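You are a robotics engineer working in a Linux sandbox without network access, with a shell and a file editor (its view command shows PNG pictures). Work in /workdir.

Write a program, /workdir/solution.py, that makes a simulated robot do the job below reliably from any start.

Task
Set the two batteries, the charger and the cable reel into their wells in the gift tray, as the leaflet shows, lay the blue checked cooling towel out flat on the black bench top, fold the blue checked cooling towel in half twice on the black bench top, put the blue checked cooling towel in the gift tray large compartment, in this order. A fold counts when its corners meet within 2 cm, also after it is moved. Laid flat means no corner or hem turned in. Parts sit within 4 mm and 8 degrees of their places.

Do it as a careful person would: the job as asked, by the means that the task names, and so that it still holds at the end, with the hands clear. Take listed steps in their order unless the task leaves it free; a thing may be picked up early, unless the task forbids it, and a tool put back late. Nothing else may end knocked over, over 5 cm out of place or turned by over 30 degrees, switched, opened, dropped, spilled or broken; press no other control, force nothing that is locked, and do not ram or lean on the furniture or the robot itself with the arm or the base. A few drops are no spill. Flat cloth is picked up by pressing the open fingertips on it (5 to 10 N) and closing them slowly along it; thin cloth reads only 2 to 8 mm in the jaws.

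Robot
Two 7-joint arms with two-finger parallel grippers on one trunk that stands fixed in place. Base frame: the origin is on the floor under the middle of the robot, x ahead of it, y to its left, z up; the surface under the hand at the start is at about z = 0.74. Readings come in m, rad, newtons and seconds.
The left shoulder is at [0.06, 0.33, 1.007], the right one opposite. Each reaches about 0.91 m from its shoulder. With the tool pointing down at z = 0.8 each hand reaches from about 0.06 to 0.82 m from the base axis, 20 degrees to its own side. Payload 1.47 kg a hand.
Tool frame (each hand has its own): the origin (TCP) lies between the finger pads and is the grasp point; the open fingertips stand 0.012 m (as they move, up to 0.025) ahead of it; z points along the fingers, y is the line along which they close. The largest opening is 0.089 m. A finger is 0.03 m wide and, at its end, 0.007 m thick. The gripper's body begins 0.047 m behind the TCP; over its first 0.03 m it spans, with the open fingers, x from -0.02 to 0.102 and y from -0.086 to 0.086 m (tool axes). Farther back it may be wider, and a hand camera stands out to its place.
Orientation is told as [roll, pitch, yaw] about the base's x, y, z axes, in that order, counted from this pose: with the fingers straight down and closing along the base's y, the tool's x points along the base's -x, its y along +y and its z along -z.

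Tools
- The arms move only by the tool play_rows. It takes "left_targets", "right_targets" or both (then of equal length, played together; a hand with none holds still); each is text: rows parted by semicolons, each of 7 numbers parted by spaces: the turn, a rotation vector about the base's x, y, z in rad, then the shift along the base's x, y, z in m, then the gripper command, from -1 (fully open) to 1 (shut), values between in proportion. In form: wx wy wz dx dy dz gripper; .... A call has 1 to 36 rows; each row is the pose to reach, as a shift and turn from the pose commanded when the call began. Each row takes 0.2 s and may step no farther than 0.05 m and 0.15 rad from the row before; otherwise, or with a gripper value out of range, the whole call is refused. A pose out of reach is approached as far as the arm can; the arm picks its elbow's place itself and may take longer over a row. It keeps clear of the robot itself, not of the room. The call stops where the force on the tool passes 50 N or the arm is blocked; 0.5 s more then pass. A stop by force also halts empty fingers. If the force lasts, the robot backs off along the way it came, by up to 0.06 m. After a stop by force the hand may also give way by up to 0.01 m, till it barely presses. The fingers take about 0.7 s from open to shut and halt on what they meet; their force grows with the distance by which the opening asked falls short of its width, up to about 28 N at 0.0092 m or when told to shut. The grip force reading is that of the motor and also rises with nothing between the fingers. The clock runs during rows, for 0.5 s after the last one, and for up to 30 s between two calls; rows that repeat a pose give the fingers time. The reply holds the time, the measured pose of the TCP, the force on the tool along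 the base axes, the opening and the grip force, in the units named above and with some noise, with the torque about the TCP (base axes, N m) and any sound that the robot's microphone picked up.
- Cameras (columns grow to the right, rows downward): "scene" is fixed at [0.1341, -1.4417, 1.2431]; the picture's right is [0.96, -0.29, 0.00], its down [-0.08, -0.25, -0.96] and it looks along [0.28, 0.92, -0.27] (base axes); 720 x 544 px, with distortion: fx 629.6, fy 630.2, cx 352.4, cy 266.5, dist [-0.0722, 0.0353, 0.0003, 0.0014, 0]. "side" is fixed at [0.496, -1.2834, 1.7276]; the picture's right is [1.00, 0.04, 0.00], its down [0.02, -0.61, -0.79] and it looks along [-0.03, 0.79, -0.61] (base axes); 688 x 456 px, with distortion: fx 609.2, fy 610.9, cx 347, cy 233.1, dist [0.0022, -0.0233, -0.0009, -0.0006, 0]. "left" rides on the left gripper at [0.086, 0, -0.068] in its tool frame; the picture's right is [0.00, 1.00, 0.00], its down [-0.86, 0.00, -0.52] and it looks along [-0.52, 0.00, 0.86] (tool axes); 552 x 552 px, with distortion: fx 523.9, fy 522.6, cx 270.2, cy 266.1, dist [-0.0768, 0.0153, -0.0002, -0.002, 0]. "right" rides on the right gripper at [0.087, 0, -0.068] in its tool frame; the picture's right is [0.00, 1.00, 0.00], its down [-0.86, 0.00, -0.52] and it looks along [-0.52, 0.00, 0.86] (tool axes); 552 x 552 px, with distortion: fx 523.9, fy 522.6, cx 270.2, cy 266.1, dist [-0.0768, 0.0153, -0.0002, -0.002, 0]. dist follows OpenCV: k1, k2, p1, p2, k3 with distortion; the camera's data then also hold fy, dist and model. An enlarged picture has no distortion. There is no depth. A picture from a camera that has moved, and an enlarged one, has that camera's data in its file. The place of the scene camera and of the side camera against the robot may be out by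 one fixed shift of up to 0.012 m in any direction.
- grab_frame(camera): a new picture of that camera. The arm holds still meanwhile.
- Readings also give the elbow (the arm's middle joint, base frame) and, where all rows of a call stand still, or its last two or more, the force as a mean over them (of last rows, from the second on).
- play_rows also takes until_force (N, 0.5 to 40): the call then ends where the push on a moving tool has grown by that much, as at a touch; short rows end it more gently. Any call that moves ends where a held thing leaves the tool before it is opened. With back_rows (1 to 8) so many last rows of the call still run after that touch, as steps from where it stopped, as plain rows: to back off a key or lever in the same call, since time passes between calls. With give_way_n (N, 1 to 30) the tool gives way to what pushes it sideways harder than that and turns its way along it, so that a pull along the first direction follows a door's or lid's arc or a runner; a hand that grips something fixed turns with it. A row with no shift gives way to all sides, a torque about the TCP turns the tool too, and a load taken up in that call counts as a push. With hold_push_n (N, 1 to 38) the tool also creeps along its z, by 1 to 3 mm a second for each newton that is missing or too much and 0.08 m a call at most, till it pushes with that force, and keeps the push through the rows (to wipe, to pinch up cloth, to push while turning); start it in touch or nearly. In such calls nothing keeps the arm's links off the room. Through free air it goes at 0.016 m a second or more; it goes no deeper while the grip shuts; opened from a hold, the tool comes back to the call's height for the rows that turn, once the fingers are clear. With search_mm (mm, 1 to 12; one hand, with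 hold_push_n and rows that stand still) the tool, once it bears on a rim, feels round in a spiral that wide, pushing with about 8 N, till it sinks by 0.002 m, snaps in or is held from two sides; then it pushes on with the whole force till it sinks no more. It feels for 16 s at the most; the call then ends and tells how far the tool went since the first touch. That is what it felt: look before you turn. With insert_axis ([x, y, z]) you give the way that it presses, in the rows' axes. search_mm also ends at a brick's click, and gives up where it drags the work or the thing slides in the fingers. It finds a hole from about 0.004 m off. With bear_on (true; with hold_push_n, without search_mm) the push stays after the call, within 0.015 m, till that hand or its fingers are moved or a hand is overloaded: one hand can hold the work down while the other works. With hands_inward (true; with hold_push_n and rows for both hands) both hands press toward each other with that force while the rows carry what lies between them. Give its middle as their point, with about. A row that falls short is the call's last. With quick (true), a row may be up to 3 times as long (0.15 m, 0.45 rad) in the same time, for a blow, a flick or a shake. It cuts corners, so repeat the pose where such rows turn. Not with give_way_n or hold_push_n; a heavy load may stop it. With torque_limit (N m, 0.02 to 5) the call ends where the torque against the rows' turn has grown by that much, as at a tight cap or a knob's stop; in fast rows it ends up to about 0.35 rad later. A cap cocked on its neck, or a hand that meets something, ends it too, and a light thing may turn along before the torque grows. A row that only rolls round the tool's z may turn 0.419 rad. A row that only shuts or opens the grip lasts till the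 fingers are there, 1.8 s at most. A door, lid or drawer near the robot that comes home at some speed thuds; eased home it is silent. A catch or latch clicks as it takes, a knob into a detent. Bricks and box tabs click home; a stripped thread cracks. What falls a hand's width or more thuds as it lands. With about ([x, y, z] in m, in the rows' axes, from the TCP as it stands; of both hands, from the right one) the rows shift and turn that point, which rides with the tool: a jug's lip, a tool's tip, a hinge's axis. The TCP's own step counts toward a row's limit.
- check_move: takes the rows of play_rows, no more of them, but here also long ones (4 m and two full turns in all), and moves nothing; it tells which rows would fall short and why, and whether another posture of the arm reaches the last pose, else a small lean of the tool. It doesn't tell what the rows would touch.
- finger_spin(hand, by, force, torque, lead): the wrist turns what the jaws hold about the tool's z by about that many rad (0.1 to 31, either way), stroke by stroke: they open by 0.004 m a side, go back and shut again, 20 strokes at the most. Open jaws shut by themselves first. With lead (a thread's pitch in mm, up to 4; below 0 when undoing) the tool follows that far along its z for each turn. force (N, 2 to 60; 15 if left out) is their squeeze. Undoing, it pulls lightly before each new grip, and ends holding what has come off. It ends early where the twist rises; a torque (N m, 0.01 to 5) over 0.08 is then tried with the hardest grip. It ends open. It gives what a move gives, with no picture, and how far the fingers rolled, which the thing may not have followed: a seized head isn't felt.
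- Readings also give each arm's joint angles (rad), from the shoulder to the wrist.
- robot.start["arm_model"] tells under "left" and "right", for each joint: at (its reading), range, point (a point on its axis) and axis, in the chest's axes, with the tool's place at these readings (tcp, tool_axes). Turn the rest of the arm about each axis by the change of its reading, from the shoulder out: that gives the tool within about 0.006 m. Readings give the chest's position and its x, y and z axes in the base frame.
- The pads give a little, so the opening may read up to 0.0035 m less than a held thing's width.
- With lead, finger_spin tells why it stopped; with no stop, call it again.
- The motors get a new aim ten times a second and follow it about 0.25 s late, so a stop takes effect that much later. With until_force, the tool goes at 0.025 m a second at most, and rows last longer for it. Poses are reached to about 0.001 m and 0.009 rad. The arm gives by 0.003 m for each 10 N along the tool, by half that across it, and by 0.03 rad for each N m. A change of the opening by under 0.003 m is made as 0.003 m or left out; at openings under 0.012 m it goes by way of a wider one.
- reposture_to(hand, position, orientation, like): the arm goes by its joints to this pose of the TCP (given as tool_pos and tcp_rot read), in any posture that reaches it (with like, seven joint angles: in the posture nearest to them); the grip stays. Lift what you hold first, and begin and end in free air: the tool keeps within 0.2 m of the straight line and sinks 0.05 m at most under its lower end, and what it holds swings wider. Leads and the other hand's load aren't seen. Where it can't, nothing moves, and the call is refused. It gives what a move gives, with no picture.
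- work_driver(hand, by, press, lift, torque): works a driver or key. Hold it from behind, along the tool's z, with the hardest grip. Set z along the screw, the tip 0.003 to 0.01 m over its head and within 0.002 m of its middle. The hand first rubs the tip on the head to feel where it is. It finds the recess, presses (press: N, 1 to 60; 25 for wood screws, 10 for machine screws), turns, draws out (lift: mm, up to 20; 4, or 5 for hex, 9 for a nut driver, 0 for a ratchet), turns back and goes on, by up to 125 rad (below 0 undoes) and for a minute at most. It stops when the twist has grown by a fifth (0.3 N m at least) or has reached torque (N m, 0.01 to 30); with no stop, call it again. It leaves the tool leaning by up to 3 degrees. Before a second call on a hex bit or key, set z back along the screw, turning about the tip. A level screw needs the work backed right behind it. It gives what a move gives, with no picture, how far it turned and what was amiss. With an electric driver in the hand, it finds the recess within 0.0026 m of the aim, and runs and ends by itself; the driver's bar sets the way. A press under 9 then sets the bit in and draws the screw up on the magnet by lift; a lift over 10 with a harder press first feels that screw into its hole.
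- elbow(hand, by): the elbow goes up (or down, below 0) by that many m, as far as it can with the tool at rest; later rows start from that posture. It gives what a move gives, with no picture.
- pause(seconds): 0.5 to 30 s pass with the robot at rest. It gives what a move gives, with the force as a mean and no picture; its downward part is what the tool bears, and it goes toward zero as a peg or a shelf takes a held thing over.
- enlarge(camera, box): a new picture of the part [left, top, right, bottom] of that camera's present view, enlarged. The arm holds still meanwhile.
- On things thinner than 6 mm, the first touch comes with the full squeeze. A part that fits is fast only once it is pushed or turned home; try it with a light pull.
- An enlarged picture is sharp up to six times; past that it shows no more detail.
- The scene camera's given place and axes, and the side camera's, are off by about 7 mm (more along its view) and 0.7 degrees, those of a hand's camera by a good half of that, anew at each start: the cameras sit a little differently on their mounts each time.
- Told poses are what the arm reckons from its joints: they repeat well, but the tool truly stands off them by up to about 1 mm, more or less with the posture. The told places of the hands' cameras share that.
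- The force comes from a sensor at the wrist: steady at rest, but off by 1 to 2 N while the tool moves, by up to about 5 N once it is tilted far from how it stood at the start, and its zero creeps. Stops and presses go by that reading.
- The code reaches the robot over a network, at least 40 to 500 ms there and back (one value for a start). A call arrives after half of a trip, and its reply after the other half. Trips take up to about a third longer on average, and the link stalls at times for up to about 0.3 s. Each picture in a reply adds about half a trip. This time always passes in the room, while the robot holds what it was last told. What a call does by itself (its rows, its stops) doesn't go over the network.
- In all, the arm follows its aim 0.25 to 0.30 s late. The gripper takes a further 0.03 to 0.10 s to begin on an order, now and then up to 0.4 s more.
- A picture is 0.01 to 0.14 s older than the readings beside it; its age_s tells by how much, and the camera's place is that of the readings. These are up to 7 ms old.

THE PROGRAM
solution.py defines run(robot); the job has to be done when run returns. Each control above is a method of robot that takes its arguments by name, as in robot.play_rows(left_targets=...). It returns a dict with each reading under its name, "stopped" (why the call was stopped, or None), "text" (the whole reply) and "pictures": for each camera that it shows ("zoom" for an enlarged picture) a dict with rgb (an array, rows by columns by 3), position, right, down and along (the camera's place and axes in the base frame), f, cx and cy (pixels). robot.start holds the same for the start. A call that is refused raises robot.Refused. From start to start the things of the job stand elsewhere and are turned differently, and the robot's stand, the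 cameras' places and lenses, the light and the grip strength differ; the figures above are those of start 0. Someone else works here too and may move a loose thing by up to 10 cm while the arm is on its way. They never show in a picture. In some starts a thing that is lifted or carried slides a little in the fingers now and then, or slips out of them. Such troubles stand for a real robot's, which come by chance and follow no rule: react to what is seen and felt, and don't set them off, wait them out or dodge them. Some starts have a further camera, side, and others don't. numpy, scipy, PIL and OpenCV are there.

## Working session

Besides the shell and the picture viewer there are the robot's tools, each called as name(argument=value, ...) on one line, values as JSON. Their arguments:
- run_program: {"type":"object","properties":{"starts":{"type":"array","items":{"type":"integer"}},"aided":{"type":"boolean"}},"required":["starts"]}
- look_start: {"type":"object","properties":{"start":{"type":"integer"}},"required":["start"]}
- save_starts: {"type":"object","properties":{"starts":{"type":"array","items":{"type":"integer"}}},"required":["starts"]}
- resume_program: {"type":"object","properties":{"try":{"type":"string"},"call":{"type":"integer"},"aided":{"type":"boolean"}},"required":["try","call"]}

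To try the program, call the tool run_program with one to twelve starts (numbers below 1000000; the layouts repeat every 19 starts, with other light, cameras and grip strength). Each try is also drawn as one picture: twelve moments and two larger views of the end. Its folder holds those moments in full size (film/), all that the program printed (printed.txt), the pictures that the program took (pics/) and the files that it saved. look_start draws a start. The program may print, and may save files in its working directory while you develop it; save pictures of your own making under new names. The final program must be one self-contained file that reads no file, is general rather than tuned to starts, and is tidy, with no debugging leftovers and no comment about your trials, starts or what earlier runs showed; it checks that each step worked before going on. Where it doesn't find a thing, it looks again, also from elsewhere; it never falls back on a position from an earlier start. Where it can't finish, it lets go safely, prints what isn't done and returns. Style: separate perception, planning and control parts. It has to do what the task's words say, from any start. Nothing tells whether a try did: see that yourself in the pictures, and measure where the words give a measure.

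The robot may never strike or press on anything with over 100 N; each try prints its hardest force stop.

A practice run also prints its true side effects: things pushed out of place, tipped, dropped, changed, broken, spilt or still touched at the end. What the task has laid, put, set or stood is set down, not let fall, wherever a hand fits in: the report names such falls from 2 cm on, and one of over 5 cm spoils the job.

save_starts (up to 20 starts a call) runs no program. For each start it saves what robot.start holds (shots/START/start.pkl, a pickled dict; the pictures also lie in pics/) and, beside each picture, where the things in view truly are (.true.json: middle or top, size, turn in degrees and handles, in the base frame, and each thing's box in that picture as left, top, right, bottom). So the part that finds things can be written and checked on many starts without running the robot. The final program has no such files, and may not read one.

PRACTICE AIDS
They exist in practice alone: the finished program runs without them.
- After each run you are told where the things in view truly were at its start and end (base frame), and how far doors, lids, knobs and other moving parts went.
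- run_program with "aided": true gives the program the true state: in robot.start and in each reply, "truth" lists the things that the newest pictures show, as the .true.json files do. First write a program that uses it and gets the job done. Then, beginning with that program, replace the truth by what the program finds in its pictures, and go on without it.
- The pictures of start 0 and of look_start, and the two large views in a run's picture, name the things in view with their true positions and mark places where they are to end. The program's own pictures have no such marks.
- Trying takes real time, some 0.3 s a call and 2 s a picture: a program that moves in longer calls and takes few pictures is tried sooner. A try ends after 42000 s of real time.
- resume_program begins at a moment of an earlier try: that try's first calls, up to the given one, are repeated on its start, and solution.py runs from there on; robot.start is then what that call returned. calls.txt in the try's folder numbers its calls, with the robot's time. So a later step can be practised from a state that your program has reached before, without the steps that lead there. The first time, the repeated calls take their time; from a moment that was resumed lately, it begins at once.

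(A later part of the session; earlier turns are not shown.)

```bash
cd /workdir; ls dev; wc -l dev/*.py; cat dev/mk.sh; ls runs | tail -20
```

```text
a_head.py
b_cloth.py
b_see.py
b_tray.py
base0.py
c_ctl.py
c_plan.py
cz.py
d_ctl.py
dbg.py
dbg2.py
e1.py
e_parts.py
env.py
lay.py
ld.py
mk.sh
mont.py
mounts.pkl
t1.py
t2.py
t3.py
t4.py
t5.py
t6.py
t7.py
t8.py
t9.py
x1.py
x2.py
  109 dev/a_head.py
  126 dev/b_cloth.py
  225 dev/b_see.py
  125 dev/b_tray.py
   61 dev/base0.py
   81 dev/c_ctl.py
   93 dev/c_plan.py
    9 dev/cz.py
  127 dev/d_ctl.py
  112 dev/dbg.py
   50 dev/dbg2.py
   31 dev/e1.py
  208 dev/e_parts.py
   22 dev/env.py
    7 dev/lay.py
   28 dev/ld.py
   18 dev/mont.py
   15 dev/t1.py
   14 dev/t2.py
   20 dev/t3.py
   24 dev/t4.py
   15 dev/t5.py
   11 dev/t6.py
   15 dev/t7.py
    9 dev/t8.py
   12 dev/t9.py
    5 dev/x1.py
   20 dev/x2.py
 1592 total
#!/bin/bash
cd /workdir/dev; cat a_head.py b_see.py b_tray.py $(ls b_cloth.py 2>/dev/null) c_plan.py $(ls c_cloth.py 2>/dev/null) d_ctl.py e_parts.py $(ls e_cloth.py 2>/dev/null) dbg2.py "$@" > ../solution.py; python3 -m py_compile ../solution.py
019_start18
020_start0
020_start1
020_start12
020_start16
020_start18
020_start3
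020_start4
020_start6
020_start7
020_start9
021_start0
021_start6
022_start3
023_start0
023_start10
023_start2
023_start5
023_start6
023_start8
```

```bash
cd /workdir/dev; cat a_head.py b_see.py b_tray.py
```

```text
import contextlib
import functools
import itertools
import math
from dataclasses import dataclass, replace

import cv2
import numpy as np
from scipy import ndimage
from scipy.optimize import least_squares
from scipy.spatial.transform import Rotation

HANDS = ("left", "right")
SIDE = {"left": 1, "right": -1}
FULL_OPENING = 0.089
TOOL_DOWN = np.diag([-1.0, 1.0, -1.0])
SHOULDER = {"left": np.array([0.06, 0.33]), "right": np.array([0.06, -0.33])}
UP = np.array([0.0, 0.0, 1.0])
BENCH_Z = 0.74
MOUNT_SPREAD = np.array([0.003, 0.003, 0.003, 0.005, 0.005, 0.005])


def unit(v):
    v = np.asarray(v, float)
    return v / max(np.linalg.norm(v), 1e-12)


def heading(angle):
    return np.array([math.cos(angle), math.sin(angle)])


def angle_of(v):
    return math.atan2(v[1], v[0])


def wrap(angle, around=0.0, period=2 * math.pi):
    """The equivalent of an angle that lies nearest to `around`."""
    return around + (angle - around + period / 2) % period - period / 2


def left_of(v):
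    return np.array([-v[1], v[0]])


def at_height(xy, z):
    return np.array([xy[0], xy[1], z])


@dataclass
class Pose:
    """A hand's state: TCP, turn about the vertical (not wrapped), lean and jaw opening.

    `lean` points the way the wrist is tipped away from the TCP; its length is the angle."""
    p: np.ndarray
    yaw: float
    lean: np.ndarray = (0.0, 0.0)
    opening: float = FULL_OPENING

    def __post_init__(self):
        self.p = np.array(self.p, float)
        self.lean = np.array(self.lean, float)

    @property
    def axes(self):
        tip = Rotation.from_rotvec([-self.lean[1], self.lean[0], 0.0])
        return (tip * Rotation.from_rotvec([0.0, 0.0, self.yaw])).as_matrix() @ TOOL_DOWN

    @staticmethod
    def from_axes(p, axes, near_yaw, opening):
        back = -axes[:, 2]
        lean = unit(back[:2]) * math.acos(np.clip(back[2], -1, 1))
        upright = Rotation.from_rotvec([lean[1], -lean[0], 0.0]).as_matrix() @ axes
        return Pose(p, wrap(angle_of(-upright[:2, 0]), near_yaw), lean, opening)

    def but(self, **changes):
        return replace(self, **changes)

    def shifted(self, shift):
        return replace(self, p=self.p + shift)

    def at_z(self, z):
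        return replace(self, p=at_height(self.p, z))

    def toward(self, other, share):
        def mix(a, b):
            return a + (b - a) * share
        return Pose(mix(self.p, other.p), mix(self.yaw, other.yaw), mix(self.lean, other.lean),
                    mix(self.opening, other.opening))

    def turn_to(self, other):
        return abs(other.yaw - self.yaw) + np.linalg.norm(other.lean - self.lean)


def arm_stretch(hand, pose):
    """How far the wrist joint has to be from the shoulder for this pose."""
    along = pose.axes[:, 2]
    d = pose.p - 0.247 * along - at_height(SHOULDER[hand], 1.007)
    return math.hypot(d @ along, np.linalg.norm(np.cross(d, along)) - 0.076)


def within_reach(hand, pose, limit=0.625):
    """The pose, leant toward the shoulder as far as is needed to reach it."""
    home = unit(SHOULDER[hand] - pose.p[:2])
    for extra in np.arange(0.0, 1.1, 0.02):
        leant = pose.but(lean=pose.lean + extra * home)
        if arm_stretch(hand, leant) <= limit:
            break
    return leant



# ---------------------------------------------------------------- perception: cameras

class View:
    """A picture and its camera. `mount` corrects the camera's place (shift, turn) on its hand."""

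    def __init__(self, picture, mount=(0.0,) * 6):
        self.picture = picture
        told = np.column_stack([picture["right"], picture["down"], picture["along"]])
        self.centre = picture["position"] + told @ mount[:3]
        self.axes = told @ Rotation.from_rotvec(mount[3:]).as_matrix()
        self.focal = np.array([picture["f"], picture.get("fy", picture["f"])])
        self.middle = np.array([picture["cx"], picture["cy"]])
        self.lens = np.array(picture.get("dist", np.zeros(5)), float)
        self.size = np.array(picture["rgb"].shape[1::-1])

    def rgb(self):
        """The picture without its colour cast, judged by its dull pixels."""
        rgb = self.picture["rgb"].astype(np.float32)
        sample = cv2.blur(rgb, (5, 5))[::4, ::4].reshape(-1, 3) + 1
        shares = sample / sample.mean(axis=1, keepdims=True)
        dull = (np.ptp(shares, axis=1) < 0.3) & (sample.min(axis=1) > 12) & (sample.max(axis=1) < 240)
        return rgb / np.median(shares[dull], axis=0) if dull.sum() > 200 else rgb

    def slopes(self, points):
        local = (np.asarray(points, float) - self.centre) @ self.axes
        return local[..., :2] / np.maximum(local[..., 2:], 1e-3)

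    def pixels(self, points):
        x, y = np.moveaxis(np.clip(self.slopes(points), -1.2, 1.2), -1, 0)
        k1, k2, p1, p2, k3 = self.lens
        r2 = x * x + y * y
        radial = 1 + r2 * (k1 + r2 * (k2 + r2 * k3))
        bent = np.stack([x * radial + 2 * p1 * x * y + p2 * (r2 + 2 * x * x),
                         y * radial + 2 * p2 * x * y + p1 * (r2 + 2 * y * y)], axis=-1)
        return self.middle + self.focal * bent

    def slopes_at(self, pixels):
        bent = (np.asarray(pixels, float).reshape(-1, 1, 2) - self.middle) / self.focal
        return cv2.undistortPoints(bent, np.eye(3), self.lens).reshape(-1, 2)

    def on_level(self, pixels, z):
        """Where the rays of these pixels meet the level plane at height z."""
        slopes = self.slopes_at(pixels)
        rays = np.column_stack([slopes, np.ones(len(slopes))]) @ self.axes.T
        return self.centre[:2] + rays[:, :2] * (z - self.centre[2]) / np.minimum(rays[:, 2:], -1e-3)

    def shows(self, points, margin=3):
        """Which points lie in the picture, clear of its border and of the open fingers."""
        pixels, slopes = self.pixels(points), self.slopes(points)
        inside = np.all((pixels >= margin) & (pixels <= self.size - 1 - margin), axis=-1)
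        return inside & ~((slopes[..., 1] > 0.15) & (np.abs(slopes[..., 0]) > 0.33))

    def sample(self, points, image=None):
        """The colours (or the values of `image`) seen at a two-dimensional array of points."""
        at = self.pixels(points).astype(np.float32)
        return cv2.remap(self.rgb if image is None else image, at[..., 0], at[..., 1], cv2.INTER_LINEAR)


# ---------------------------------------------------------------- perception: rigid parts

def rounded_cylinder(radius, length, edge):
    """Points on the rims of a cylinder that stands along z."""
    around = np.linspace(0, 2 * math.pi, 48, endpoint=False)
    return np.array([[*heading(a) * (radius - edge * (1 - math.cos(b))),
                      end * (length / 2 - edge * (1 - math.sin(b)))]
                     for a in around for b in (0.0, 0.8, 1.57) for end in (-1, 1)])


def rounded_box(size, edge):
    ball = np.array([unit(v) for v in itertools.product((0, 1, 2), repeat=3) if any(v)])
    corner = np.array(size) / 2 - edge + edge * ball
    return np.concatenate([corner * signs for signs in itertools.product((-1, 1), repeat=3)])


@dataclass(eq=False)
class Kind:
    """A kind of part, with points on its surface and the mix of red, green and blue that shows it up.

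    Its x axis is its length and points to its marked end: a battery's plus pole, the charger's port."""
    name: str
    length: float
    width: float
    height: float
    hull: np.ndarray
    colour: tuple


BATTERY = Kind("battery", 0.065, 0.018, 0.018, rounded_cylinder(0.009, 0.065, 0.001)[:, ::-1], (-1, 0, 1))
CHARGER = Kind("charger", 0.052, 0.036, 0.022, rounded_box((0.052, 0.036, 0.022), 0.003), (0.4, 0.4, 0.2))
REEL = Kind("cable reel", 0.046, 0.046, 0.018, rounded_cylinder(0.023, 0.018, 0.0003), (1, -1, 0))
COMPASS = np.array([heading(a) for a in np.linspace(0, 2 * math.pi, 40, endpoint=False)])

# How far a part may be from a guess: along, across, up (m), yaw and pitch (rad).
RESTING = np.array([0.05, 0.05, 1e-5, 1.0, 1e-4])
PROPPED = np.array([0.05, 0.05, 0.002, 1.0, 0.05])


@dataclass(eq=False)
class Part:
    """A part as seen. `outline` is its extent in the picture toward each point of the COMPASS."""
    kind: Kind
    p: np.ndarray
    yaw: float
    pitch: float = 0.0
    outline: np.ndarray = None
    misfit: float = 0.0

    def points(self, local):
        return self.p + np.asarray(local) @ Rotation.from_euler("ZY", [self.yaw, self.pitch]).as_matrix().T

    def gap_to(self, other):
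        return np.linalg.norm((self.p - other.p)[:2])

    def nudged(self, along, across, up, yaw, pitch):
        shift = at_height(along * heading(self.yaw) + across * left_of(heading(self.yaw)), up)
        return replace(self, p=self.p + shift, yaw=self.yaw + yaw, pitch=self.pitch + pitch)

    def outline_errors(self, view, swell):
        """How far, in pixels, the seen outline stands out from the expected one all around."""
        extents = view.slopes(self.points(self.kind.hull)) @ COMPASS.T
        seen, most = self.outline - swell / view.focal[0], extents.max(axis=0)
        if self.kind is CHARGER:  # a shaded side may be as dark as the bench
            least = extents[self.kind.hull[:, 2] > self.kind.height / 2 - 0.0031].max(axis=0)
            return (seen - np.clip(seen, least, most)) * view.focal[0]
        return (seen - most) * view.focal[0]


def coloured_patches(view, kind):
    """Outlines (pixels) of the patches that have the colour of this kind of part."""
    rgb = cv2.GaussianBlur(view.rgb, (0, 0), 0.7)
    signal = rgb @ np.float32(kind.colour)
    if kind is CHARGER:
        signal[np.ptp(rgb, axis=2) > 0.3 * rgb.max(axis=2)] = 0
        dark, light = np.percentile(signal, [35, 99.8])
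        levels = [(signal > dark + share * (light - dark), 0.35) for share in (0.35, 0.55, 0.8)]
    else:
        least = (0.4 if kind is BATTERY else 0.12) * (rgb @ np.abs(np.float32(kind.colour)) + 40)
        levels = [(signal > least, 0.25)]
    for seeds, share in levels:
        labels, _ = ndimage.label(cv2.morphologyEx(seeds.astype(np.uint8), cv2.MORPH_CLOSE, np.ones((5, 5))))
        for index, box in enumerate(ndimage.find_objects(labels), 1):
            if not 120 < (labels[box] == index).sum() < 60000:
                continue
            pad = 4 + (box[0].stop - box[0].start) // 3
            box = tuple(slice(max(s.start - pad, 0), s.stop + pad) for s in box)
            seed = labels[box] == index
            ground = np.percentile(signal[box][~seed], 60) if kind is CHARGER else 0.0
            level = ground + share * (np.median(signal[box][seed]) - ground)
            fine = cv2.resize(signal[box], None, fx=3, fy=3, interpolation=cv2.INTER_LINEAR) > level
            pieces, _ = ndimage.label(fine)
            own = np.isin(pieces, np.unique(pieces[1::3, 1::3][seed])) & fine
            if own.any():
                hull = cv2.convexHull(cv2.findNonZero(own.astype(np.uint8))).reshape(-1, 2)
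                yield (hull - 1) / 3 + [box[1].start, box[0].start]


def fit_part(view, guess, pixels, freedom):
    """The pose near the guess in which a part best explains an outline; its misfit is in metres."""
    guess = replace(guess, outline=(view.slopes_at(pixels) @ COMPASS.T).max(axis=0))

    def errors(v):
        return np.concatenate([guess.nudged(*v[:5] * freedom).outline_errors(view, v[5]), v[:5], [2 * v[5] - 1]])

    fit = least_squares(errors, [0, 0, 0, 0, 0, 0.5], loss="soft_l1", f_scale=0.7, x_scale="jac", max_nfev=40)
    part = guess.nudged(*fit.x[:5] * freedom)
    part.misfit = np.sqrt(np.mean(fit.fun[:-6] ** 2)) * np.linalg.norm(part.p - view.centre) / view.focal[0]
    return part


def find_parts(view, kind, tray, tolerance=0.0009):
    """The parts of a kind that lie wholly in view, on the bench or in the tray."""
    parts = []
    for pixels in coloured_patches(view, kind):
        z = BENCH_Z + kind.height / 2
        middle, sides, turn = cv2.minAreaRect(np.float32(view.on_level(pixels, z) * 1000))
        p, freedom = at_height(np.array(middle) / 1000, z), RESTING
        if not 0.7 < max(sides) / 1000 / kind.length < 1.6 or tray.in_leaflet_zone(p):
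            continue
        if tray.covers(p):
            p, freedom = p + (TRAY_FLOOR - BENCH_Z) * UP, PROPPED
        yaw = math.radians(turn) + (math.pi / 2 if sides[0] < sides[1] else 0.0)
        fits = [fit_part(view, Part(kind, p, yaw + extra), pixels, freedom)
                for extra in ((0.0, math.pi / 2) if kind is CHARGER else (0.0,))]
        parts.append(min(fits, key=lambda part: part.misfit))
    parts = sorted((p for p in parts if p.misfit < tolerance and view.shows(p.points(kind.hull)).all()),
                   key=lambda part: part.misfit)
    return [part for k, part in enumerate(parts) if all(part.gap_to(better) > 0.015 for better in parts[:k])]


def fit_mount(sightings):
    """A hand camera's mounting error from pictures of one resting part: (mount, misfits in pixels)."""
    first = sightings[0][1]

    def errors(v):
        rows = []
        for picture, seen in sightings:
            part = replace(seen, p=first.p + at_height(v[6:8] / 1000, 0.0), yaw=first.yaw + v[8] / 30)
            errors = part.outline_errors(View(picture, v[:6] * MOUNT_SPREAD), 0.0)
            rows.append(errors - np.clip(errors.mean(), v[9] - 0.4, v[9] + 0.4))
        return np.concatenate([*rows, v[:6], [1e-3 * v[8], 2 * (v[9] - 0.5)]])

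    fit = least_squares(errors, np.zeros(10), loss="soft_l1", f_scale=1.0)
    misfits = fit.fun[:-8].reshape(len(sightings), -1)
    return fit.x[:6] * MOUNT_SPREAD, np.sqrt(np.mean(misfits ** 2, axis=1))


def pointed_right_way(view, part):
    """The part with its yaw toward its marked end, as told by the end that faces the camera."""
    if part.kind is REEL:
        return part
    part = replace(part, yaw=wrap(part.yaw, angle_of(view.centre - part.p), math.pi))
    up, across = np.meshgrid(np.arange(-28, 21) * 0.00025, np.arange(-52, 53) * 0.00025, indexing="ij")
    face = view.sample(part.points(np.dstack([np.full(up.shape, part.kind.length / 2), across, up])))
    off_middle = np.abs(across[0])
    if part.kind is BATTERY:  # the bare metal disc is smaller at the plus pole
        face = face[16:, off_middle < 0.0076]
        blue = (face[..., 2] - face[..., 0]) / (face[..., 2] + face[..., 0] + 10)
        marked = np.percentile((blue < 0.5 * np.percentile(blue, 92)).sum(axis=1), 85) * 0.00025 < 0.0098
    else:  # the port is a dark slot
        light = face.mean(axis=2) + 2
        marked = np.min(light[:, off_middle < 0.004].mean(axis=1) / light[:, off_middle > 0.009].mean(axis=1)) < 0.6
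    return part if marked else replace(part, yaw=part.yaw + math.pi)


# ---------------------------------------------------------------- perception: the tray

TRAY_HALF = np.array([0.125, 0.15])
TRAY_FLOOR, TRAY_RIM, WELL_RIM = BENCH_Z + 0.004, BENCH_Z + 0.03, BENCH_Z + 0.015
DIVIDER_Y, WELLS_Y = -0.0505, -0.0995
# The leaflet's order: each part, its well's place in the row, and the way its marked end points.
WELLS = ((BATTERY, -0.094, math.pi / 2), (BATTERY, -0.052, math.pi / 2),
         (CHARGER, 0.008, -math.pi / 2), (REEL, 0.08, math.pi / 2))


def wall_edges(walls):
    """Points on both edges of the walls' light tops, with the level normals toward the top.

    A wall is given by the two ends of its middle line, its top's width and its height."""
    points, normals = [], []
    for a, b, width, z in walls:
        a, b = np.array(a), np.array(b)
        for xy, side in itertools.product(np.linspace(a, b, max(2, round(np.linalg.norm(b - a) / 0.004))), (-1, 1)):
            normals.append(at_height(side * left_of(unit(b - a)), 0.0))
            points.append(at_height(xy, z) - normals[-1] * width / 2)
    return np.array(points), np.array(normals)


def tray_walls():
    x, y = TRAY_HALF - 0.0015
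    return ([((at, -0.135), (at, 0.135), 0.003, TRAY_RIM) for at in (-x, x)]
            + [((-0.11, at), (0.11, at), 0.003, TRAY_RIM) for at in (-y, DIVIDER_Y, y)])


def well_walls():
    walls = []
    for (kind, at, _), side, end in itertools.product(WELLS, (-1, 1), (-1, 1)):
        x, y = kind.width / 2, kind.length / 2
        walls += [((at + side * (x + 0.0027), WELLS_Y + end * 0.016),
                   (at + side * (x + 0.0027), WELLS_Y + end * (y - 0.001)), 0.0012, WELL_RIM),
                  ((at + side * 0.002, WELLS_Y + end * (y + 0.0027)),
                   (at + side * x, WELLS_Y + end * (y + 0.0027)), 0.0012, WELL_RIM)]
    return walls


TRAY_EDGES = wall_edges(tray_walls() + well_walls())


@dataclass
class Tray:
    """Where the tray stands. Its x axis runs along the row of wells, away from the robot."""
    centre: np.ndarray
    yaw: float
    quality: float = 0.0

    def points(self, local):
        return at_height(self.centre, 0.0) + np.asarray(local) @ Rotation.from_rotvec(self.yaw * UP).as_matrix().T

    def local(self, points):
        along = heading(self.yaw)
        return (np.asarray(points)[..., :2] - self.centre) @ np.column_stack([along, left_of(along)])

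    def covers(self, points, margin=0.0):
        return np.all(np.abs(self.local(points)) < TRAY_HALF + margin, axis=-1)

    def in_leaflet_zone(self, points):
        """Which points lie in the space behind the tray where the leaflet leans on its stand."""
        x, y = np.moveaxis(self.local(points), -1, 0)
        height = np.asarray(points)[..., 2] - BENCH_Z
        return (x > 0.135 + 0.25 * height) & (y < 0.38) & (height < 0.3)

    def seat(self, well):
        """A part as it should sit in its well."""
        kind, at, yaw = well
        return Part(kind, self.points([at, WELLS_Y, TRAY_FLOOR + kind.height / 2]), self.yaw + yaw)


def refine_tray(view, tray, reach):
    """The tray's pose, up to `reach` off the given one, that puts its edges on those of the picture."""
    local, normals = TRAY_EDGES
    step = reach / 20
    offsets = np.arange(-44, 45) * step
    probes = tray.points(local[:, None] + offsets[:, None] * normals[:, None])
    seen = view.shows(probes[:, 24:65:20]).all(axis=1)
    if min(np.abs(normals[seen]).sum(axis=0)[:2]) < 8:
        return replace(tray, quality=0.0)
    light = np.log(view.rgb.mean(axis=2) + 25)
    slope = ndimage.gaussian_filter1d(view.sample(probes[seen], light), max(1.0, 0.0003 / step), axis=1, order=1)
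    slope /= np.abs(slope).max(axis=1, keepdims=True) + 0.003
    local, normals = local[seen], normals[seen]
    pivot = local[:, :2].mean(axis=0)
    arms = local[:, :2] - pivot
    levers = np.column_stack([normals[:, :2], (normals[:, 1] * arms[:, 0] - normals[:, 0] * arms[:, 1]) / 0.2])
    best = np.zeros(3)
    for spacing, count in ((2.0, 10), (0.3, 6)):
        trials = best + spacing * np.array(list(itertools.product(range(-count, count + 1), repeat=3)))
        at = np.clip(44 + trials @ levers.T, 0, 87.99)
        low, rows = at.astype(int), np.arange(len(levers))
        scores = (slope[rows, low] * (1 + low - at) + slope[rows, low + 1] * (at - low)).mean(axis=1)
        best = trials[scores.argmax()]
    turn = best[2] * step / 0.2
    shift = best[:2] * step - turn * left_of(pivot)
    return Tray(tray.points(at_height(shift, 0.0))[:2], tray.yaw + turn, float(scores.max()))


def find_tray(view):
    """Searches a picture for the tray's light rim and divider. None if it is not there."""
    cell, half = 0.003, 130
    middle = view.on_level(view.middle, TRAY_RIM)[0]
    grid = np.stack(np.meshgrid(*[(np.arange(2 * half + 1) - half) * cell] * 2, indexing="ij"), axis=-1) + middle
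    grid = np.dstack([grid, np.full(grid.shape[:2], TRAY_RIM)])
    light = cv2.GaussianBlur(view.sample(grid, np.log(cv2.blur(view.rgb.mean(axis=2), (3, 3)) + 25)), (0, 0), 0.7)
    slopes = [np.clip(np.gradient(light, axis=k), -0.08, 0.08) * view.shows(grid, 8) for k in (0, 1)]
    local, normals = wall_edges(tray_walls())
    outer = np.sum(normals[:, :2] * local[:, :2], axis=1) < 0
    local, normals = local[outer], normals[outer]
    best = (0.035 * len(local), None)
    for yaw in np.arange(-0.6, 0.61, 0.025):
        turned = Tray(np.zeros(2), yaw)
        cells = tuple(np.round(turned.points(local)[:, :2] / cell).astype(int).T + 70)
        score = 0.0
        for k in (0, 1):
            kernel = np.zeros((141, 141), np.float32)
            np.add.at(kernel, cells, turned.points(normals)[:, k])
            score = score + cv2.filter2D(slopes[k].astype(np.float32), -1, kernel, borderType=cv2.BORDER_CONSTANT)
        if score.max() > best[0]:
            best = (score.max(), Tray(grid[np.unravel_index(score.argmax(), score.shape)][:2], yaw))
    return best[1] and refine_tray(view, refine_tray(view, best[1], 0.01), 0.005)
```

```bash
cd /workdir/dev; cat b_cloth.py c_plan.py d_ctl.py
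```

```text
# ---------------------------------------------------------------- perception: the towel

TOWEL_LONG, TOWEL_SHORT = 0.39, 0.285
CHECK = 0.03
CLOTH_Z = BENCH_Z + 0.001


@dataclass(eq=False)
class Corner:
    """A square corner of the towel's outline. `blunt` is how much of its tip is missing (m)."""
    p: np.ndarray
    inward: np.ndarray
    sides: tuple
    blunt: float
    score: float


def fit_line(points):
    """A point on the best line through some points, its direction from first to last, and the scatter."""
    middle = points.mean(axis=0)
    _, spread, axes = np.linalg.svd(points - middle, full_matrices=False)
    return middle, axes[0] * np.sign(axes[0] @ (points[-1] - points[0])), spread[1] / math.sqrt(len(points))


def crossing(a, along_a, b, along_b):
    return a + along_a * ((b - a) @ left_of(along_b)) / (along_a @ left_of(along_b))


class Sheet:
    """The towel as one picture shows it, mapped onto a level plane. `allowed` tells where it may lie."""
    SPACING = 0.002

    def __init__(self, view, allowed, z=CLOTH_Z):
        self.view, self.z = view, z
        middle = view.on_level(view.middle, z)[0]
        self.cell = max(np.linalg.norm(at_height(middle, z) - view.centre) / 480, 0.0005)
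        self.origin = middle - 340 * self.cell
        grid = self.origin + self.cell * np.stack(np.meshgrid(np.arange(680), np.arange(680)), axis=-1)
        grid = np.dstack([grid, np.full(grid.shape[:2], z)])
        self.rgb = cv2.GaussianBlur(view.sample(grid), (0, 0), 0.8)
        self.known = view.shows(grid) & allowed(grid)
        self.blueness = (self.rgb[..., 2] - self.rgb[..., 0]) / (self.rgb[..., 2] + self.rgb[..., 0] + 20)
        self.mask = self._segment()
        self.area = self.mask.sum() * self.cell ** 2
        self.outline, self.sure = self._trace()

    def _segment(self):
        blue = self.known & (self.blueness > 0.17) & (self.rgb[..., 2] > 50)
        if blue.sum() < 100:
            return np.zeros_like(blue)
        light = self.rgb[..., 2]
        size = round(0.07 / self.cell) | 1
        near = cv2.dilate(blue.astype(np.uint8), np.ones((size, size))) > 0
        ground = np.median(light[self.known & ~near]) if (self.known & ~near).any() else 40.0
        level = ground + 0.4 * (np.median(light[blue]) - ground)
        mask = self.known & near & ((light > level) | (self.blueness > 0.12) & (light > (level + ground) / 2))
        labels, count = ndimage.label(cv2.morphologyEx(mask.astype(np.uint8), cv2.MORPH_OPEN, np.ones((3, 3))))
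        if not count:
            return np.zeros_like(blue)
        return ndimage.binary_fill_holes(labels == 1 + np.argmax(ndimage.sum(blue, labels, range(1, count + 1))))

    def _trace(self):
        """The outline, counter-clockwise at even spacing, and where it is not just the end of the view."""
        contours, _ = cv2.findContours(self.mask.astype(np.uint8), cv2.RETR_EXTERNAL, cv2.CHAIN_APPROX_NONE)
        if self.area < 4e-4:
            return np.zeros((0, 2)), np.zeros(0, bool)
        cells = max(contours, key=len).reshape(-1, 2)[::-1]
        points = self.origin + self.cell * ndimage.gaussian_filter1d(cells.astype(float), 1.0, axis=0, mode="wrap")
        run = np.concatenate([[0], np.cumsum(np.linalg.norm(np.diff(points, axis=0), axis=1))])
        at = np.arange(0, run[-1], self.SPACING)
        outline = np.column_stack([np.interp(at, run, points[:, k]) for k in (0, 1)])
        return outline, self.value(cv2.erode(self.known.astype(np.uint8), np.ones((7, 7))), outline) > 0

    def value(self, image, points):
        cells = np.clip(np.round((np.asarray(points) - self.origin) / self.cell).astype(int), 0, len(image) - 1)
        return image[cells[..., 1], cells[..., 0]]

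    def check_waves(self, p, first, second, size=CHECK):
        """The check's waves along two directions in a square patch: size near 1 where it lies flat and square."""
        steps = np.arange(0.002, 0.002 + size, 0.001) + 0.0005
        patch = self.value(self.blueness, p + steps[:, None, None] * first + steps[:, None] * second)
        patch = (patch - patch.mean()) / (patch.std() + 1e-3)
        wave = np.exp(-2j * math.pi * steps / CHECK)
        return 2.3 * np.array([(patch.mean(axis=1) * wave).mean(), (patch.mean(axis=0) * wave).mean()]) * math.sqrt(2)

    def corner_at(self, index, skip, span):
        """The corner formed by the outline's stretches before and after a point, if they are square."""
        lines = []
        for way in (1, -1):
            at = (index + way * np.arange(round(skip / self.SPACING), round(span / self.SPACING) + 1)) % len(self.outline)
            if not self.sure[at].all():
                return None
            lines.append(fit_line(self.outline[at]))
        (a, first, rough_a), (b, second, rough_b) = lines
        skew = wrap(angle_of(second) - angle_of(first) - math.pi / 2)
        if abs(skew) > 0.4 or max(rough_a, rough_b) > 0.0015:
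            return None
        p, inward = crossing(a, first, b, second), unit(first + second)
        waves = self.check_waves(p, first, second)
        aligned = np.abs(waves).min()
        blunt = max(0.0, float(np.min((self.outline - p)[np.linalg.norm(self.outline - p, axis=1) < 0.06] @ inward,
                                      initial=0.06)))
        score = aligned - 1.2 * abs(skew) - 250 * max(rough_a, rough_b)
        c = Corner(p, inward, (first, second), blunt, score); c.w = waves; return c

    def corners(self):
        """The outline's square corners at which the check runs with both edges, best first."""
        count, found = len(self.outline), []
        if count < 60:
            return []
        before, after = self.outline - np.roll(self.outline, 15, axis=0), np.roll(self.outline, -15, axis=0) - self.outline
        turn = np.arctan2(before[:, 0] * after[:, 1] - before[:, 1] * after[:, 0], np.sum(before * after, axis=1))
        for index in np.flatnonzero(turn > 0.7)[::2]:
            for skip, span, handicap in ((0.005, 0.03, 0.1), (0.006, 0.05, 0.0), (0.02, 0.06, 0.1)):
                corner = self.corner_at(index, skip, span)
                if corner and corner.blunt < 0.03:
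                    corner.score -= handicap; found.append(corner)
        found.sort(key=lambda corner: -corner.score)
        best = []
        for corner in found:
            if corner.score > -0.2 and all(np.linalg.norm(corner.p - other.p) > 0.025 for other in best):
                best.append(corner)
        return best


# ---------------------------------------------------------------- planning: the hands and the parts

CAMERA_AT = np.array([0.0865, 0.0, -0.068])
CAMERA_ALONG = np.array([-0.5177, 0.0, 0.8556])
CAMERA_TILT = 0.544
CARRY_LIFT = 0.042
GRIP_HEIGHT = 0.0065  # of the fingertips over a part's underside: they do not fit between a well's brackets


def fingertip_lead(opening):
    """How far the fingertips stand ahead of the TCP; they swing forward as they close."""
    return math.sqrt(0.055 ** 2 - (opening / 2 - 0.0085) ** 2) - 0.03


def wrist_offset(hand, pose):
    return pose.p[:2] - 0.247 * pose.axes[:2, 2] - SHOULDER[hand]


def middle_yaw(hand, xy):
    """The yaw in the middle of the wrist's range, with the camera facing away from the shoulder."""
    return angle_of(xy[:2] - SHOULDER[hand]) + SIDE[hand] * math.pi


def is_comfortable(hand, pose, tray=None):
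    """Whether the arm takes this pose well inside its limits and clear of the leaflet."""
    offset = wrist_offset(hand, pose)
    outline = pose.p + np.array([[0.115, 0, -0.05], [0, 0.07, -0.05], [0, -0.07, -0.05], [0, 0, 0.02]]) @ pose.axes.T
    return (arm_stretch(hand, pose) < 0.625 and np.linalg.norm(offset) > 0.18 + 0.08 * np.linalg.norm(pose.lean)
            and abs(pose.yaw - angle_of(offset) - SIDE[hand] * math.pi) < 2.75
            and not (tray and tray.in_leaflet_zone(outline).any()))


def viewpoint(hand, target, distance, yaw, tray=None, tilt=CAMERA_TILT):
    """A comfortable pose from which the hand's camera looks at the target.

    The hand's tilt is kept near the given one, by default that for a view straight down."""
    for change in (0, -1, 1, -2, 2, -3, 3, -4, 4, -5, 5, -6):
        pose = Pose(np.zeros(3), yaw, heading(yaw) * (tilt + 0.11 * change))
        pose.p = target - pose.axes @ (CAMERA_AT + distance * CAMERA_ALONG)
        if pose.p[2] > 0.83 and is_comfortable(hand, pose, tray):
            return pose
    return None


def calibration_poses(hand, target, tray):
    """Views of one spot from near and far and from several sides."""
    poses = []
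    for quarters, distance, aside in ((0, 0.36, 0.1), (0, 0.36, -0.1), (0, 0.19, 0.0), (1, 0.19, 0.0),
                                      (1, 0.36, -0.1), (-1, 0.36, 0.1), (-1, 0.19, 0.0)):
        yaw = middle_yaw(hand, target) + quarters * math.pi / 2
        spot = target + at_height(left_of(heading(yaw)) * aside, 0.0)
        poses.append(viewpoint(hand, spot, distance, yaw, tray, tilt=0.1 if quarters else CAMERA_TILT))
    return [pose for pose in poses if pose and np.linalg.norm(pose.lean) < 0.7]


def parking_pose(hand):
    return Pose([0.38, SIDE[hand] * 0.45, 1.05], SIDE[hand] * math.pi)


def grasp_pose(hand, part, tray, others):
    """Where the TCP goes to take a part across its width."""
    kind = part.kind
    p = part.p + UP * (GRIP_HEIGHT - kind.height / 2 + fingertip_lead(kind.width))
    yaw, slack = part.yaw, 0.008 if tray.covers(p, 0.02) else 0.014
    if tray.covers(p) and tray.local(p)[1] < DIVIDER_Y:
        p[2] = max(p[2], WELL_RIM + 0.001 + fingertip_lead(kind.width))
    if kind is REEL:  # the jaws close past whatever stands nearest
        if tray.covers(p):
            yaw = tray.yaw + math.pi / 2
        else:
            wall = tray.points(at_height(np.clip(tray.local(p), -TRAY_HALF, TRAY_HALF), 0.0))[:2] - p[:2]
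            near = [unit((o.p - p)[:2]) * (o.gap_to(part) - o.kind.length / 2) for o in others if o.gap_to(part) > 0.03]
            yaw = angle_of(min([wall, *near], key=np.linalg.norm))
    yaw = wrap(yaw, middle_yaw(hand, p), math.pi)
    poses = [Pose(p, yaw + turn, opening=kind.width + slack) for turn in (0.0, math.pi, -math.pi)]
    return next((pose for pose in poses if is_comfortable(hand, pose, tray)), poses[0])


def carried(part, before, after):
    """Where a part goes with an upright hand that moves from one pose to another."""
    turn = after.yaw - before.yaw
    return replace(part, p=after.p + Rotation.from_rotvec(turn * UP).apply(part.p - before.p), yaw=part.yaw + turn)


def pose_to_set(hand, pose, part, seat):
    """The upright pose that brings a part, now held at `pose`, to its seat."""
    yaw = wrap(pose.yaw + seat.yaw - part.yaw, middle_yaw(hand, seat.p))
    if part.kind is REEL:
        yaw = wrap(seat.yaw, pose.yaw, math.pi)
    goal = Pose(pose.p, yaw, opening=pose.opening)
    return goal.shifted(seat.p - carried(part, pose, goal).p)


# ---------------------------------------------------------------- control
class Arms:
    """Moves the hands through poses and keeps the newest readings."""

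    def __init__(self, robot):
        self.robot = robot
        self.reading = robot.start
        self.pose = {}
        for hand in HANDS:
            self.pose[hand] = Pose(np.zeros(3), 0.0, opening=robot.start[hand + "_opening"])
        self._take(robot.start)

    def _take(self, reply):
        self.reading = reply
        for hand, old in self.pose.items():
            axes = Rotation.from_euler("xyz", reply[hand + "_tcp_rot"]).as_matrix() @ TOOL_DOWN
            self.pose[hand] = Pose.from_axes(reply[hand + "_tool_pos"], axes, old.yaw, old.opening)

    def opening(self, hand):
        return self.reading[hand + "_opening"]

    def force(self, hand):
        return np.array(self.reading.get(hand + "_mean force", self.reading[hand + "_force"]))

    def _rows(self, hand, poses):
        start = self.pose[hand]
        rows = []
        for pose in poses:
            turn = Rotation.from_matrix(pose.axes @ start.axes.T).as_rotvec()
            grip = np.clip(1 - 2 * pose.opening / FULL_OPENING, -1, 1)
            rows.append(" ".join("%.5f" % v for v in (*turn, *(pose.p - start.p), grip)))
        return "; ".join(rows)

    def _sample(self, paths, step, turn, jaw):
        """Cuts the hands' waypoint lists into rows of equal number."""
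        rows = {hand: [] for hand in paths}
        last = {hand: self.pose[hand] for hand in paths}
        for goals in zip(*paths.values()):
            goals = dict(zip(paths, goals))
            count = max(max(np.linalg.norm(goals[h].p - last[h].p) / step,
                            last[h].turn_to(goals[h]) / turn,
                            abs(goals[h].opening - last[h].opening) / jaw) for h in paths)
            count = max(1, math.ceil(count - 1e-6))
            for hand in paths:
                rows[hand] += [last[hand].toward(goals[hand], (k + 1) / count) for k in range(count)]
            last = goals
        return rows

    def move(self, paths, step=0.04, turn=0.14, jaw=0.03, settle=0, **options):
        """Takes each hand through its waypoints. Returns why it stopped early, or None."""
        paths = {h: [p] if isinstance(p, Pose) else list(p) for h, p in paths.items()}
        rows = self._sample(paths, step, turn, jaw)
        for hand in rows:
            rows[hand] += [rows[hand][-1]] * settle
        while any(rows.values()):
            count = min(36, len(next(iter(rows.values()))))
            while count > 1 and any(self.pose[h].turn_to(p) > 3.0 for h in rows for p in rows[h][:count]):
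                count -= 1
            reply = self.robot.play_rows(
                **{h + "_targets": self._rows(h, rows[h][:count]) for h in rows}, **options)
            for hand in rows:
                old, new = self.pose[hand], rows[hand][count - 1]
                self.pose[hand] = old.but(yaw=(old.yaw + new.yaw) / 2, opening=new.opening)
                rows[hand] = rows[hand][count:]
            self._take(reply)
            if reply["stopped"]:
                return reply["stopped"]
        return None

    def pause(self, seconds):
        self._take(self.robot.pause(seconds=seconds))

    def swing(self, hand, pose):
        """Takes a hand to a pose by its joints, ending with the elbow up and the wrist untwisted."""
        azimuth = angle_of(pose.p[:2] - 0.247 * pose.axes[:2, 2] - SHOULDER[hand])
        side = -1 if hand == "left" else 1
        like = [side * azimuth, -0.1, 0.0, 1.9, 0.0, 1.2, side * (azimuth - pose.yaw) - math.pi]
        turn = Rotation.from_matrix(pose.axes @ TOOL_DOWN).as_euler("xyz")
        reply = self.robot.reposture_to(hand=hand, position=pose.p.tolist(), orientation=turn.tolist(), like=like)
        self.pose[hand] = self.pose[hand].but(yaw=pose.yaw)
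        self._take(reply)

    def straighten(self, hand):
        """Brings a drifted arm back to its plain posture, with the hand where it is."""
        joints = self.reading[hand + "_joint angles"]
        if abs(joints[2]) > 0.9 or abs(joints[4]) > 0.7 or joints[5] < 0:
            with contextlib.suppress(self.robot.Refused):
                self.swing(hand, self.pose[hand])

    def is_at(self, hand, pose):
        return np.linalg.norm(self.pose[hand].p - pose.p) < 0.008 and self.pose[hand].turn_to(pose) < 0.06

    def travel(self, goals, clear=0.0):
        """Takes hands through free air, no lower on the way than `clear`, and sees that they arrive."""
        paths = {}
        for hand, goal in goals.items():
            now = self.pose[hand]
            path = [now.at_z(max(now.p[2], clear)), goal.at_z(max(goal.p[2], clear)), goal]
            paths[hand] = [within_reach(hand, pose) for pose in path]
        for _ in range(2):
            if self.move(paths) and any(np.linalg.norm(self.force(hand)) > 15 for hand in goals):
                self.move({hand: self.pose[hand].shifted(0.05 * UP) for hand in goals})
            if all(self.is_at(hand, path[-1]) for hand, path in paths.items()):
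                return True
            paths = {hand: path[1:] or path for hand, path in paths.items()}
        for hand, path in paths.items():
            if not self.is_at(hand, path[-1]):
                self.move({hand: self.pose[hand].at_z(max(self.pose[hand].p[2], 0.9))})
                try:
                    self.swing(hand, path[-1].at_z(max(path[-1].p[2], 0.9)))
                except self.robot.Refused:
                    return False
                self.move({hand: path[-1]})
        return all(self.is_at(hand, path[-1]) for hand, path in paths.items())


class Eyes:
    """Takes pictures with the hands' cameras and keeps what is known about their mounts."""

    def __init__(self, robot):
        self.robot = robot
        self.mount = {hand: np.zeros(6) for hand in HANDS}

    def look(self, hand):
        return View(self.robot.grab_frame(camera=hand)["pictures"][hand], self.mount[hand])
```

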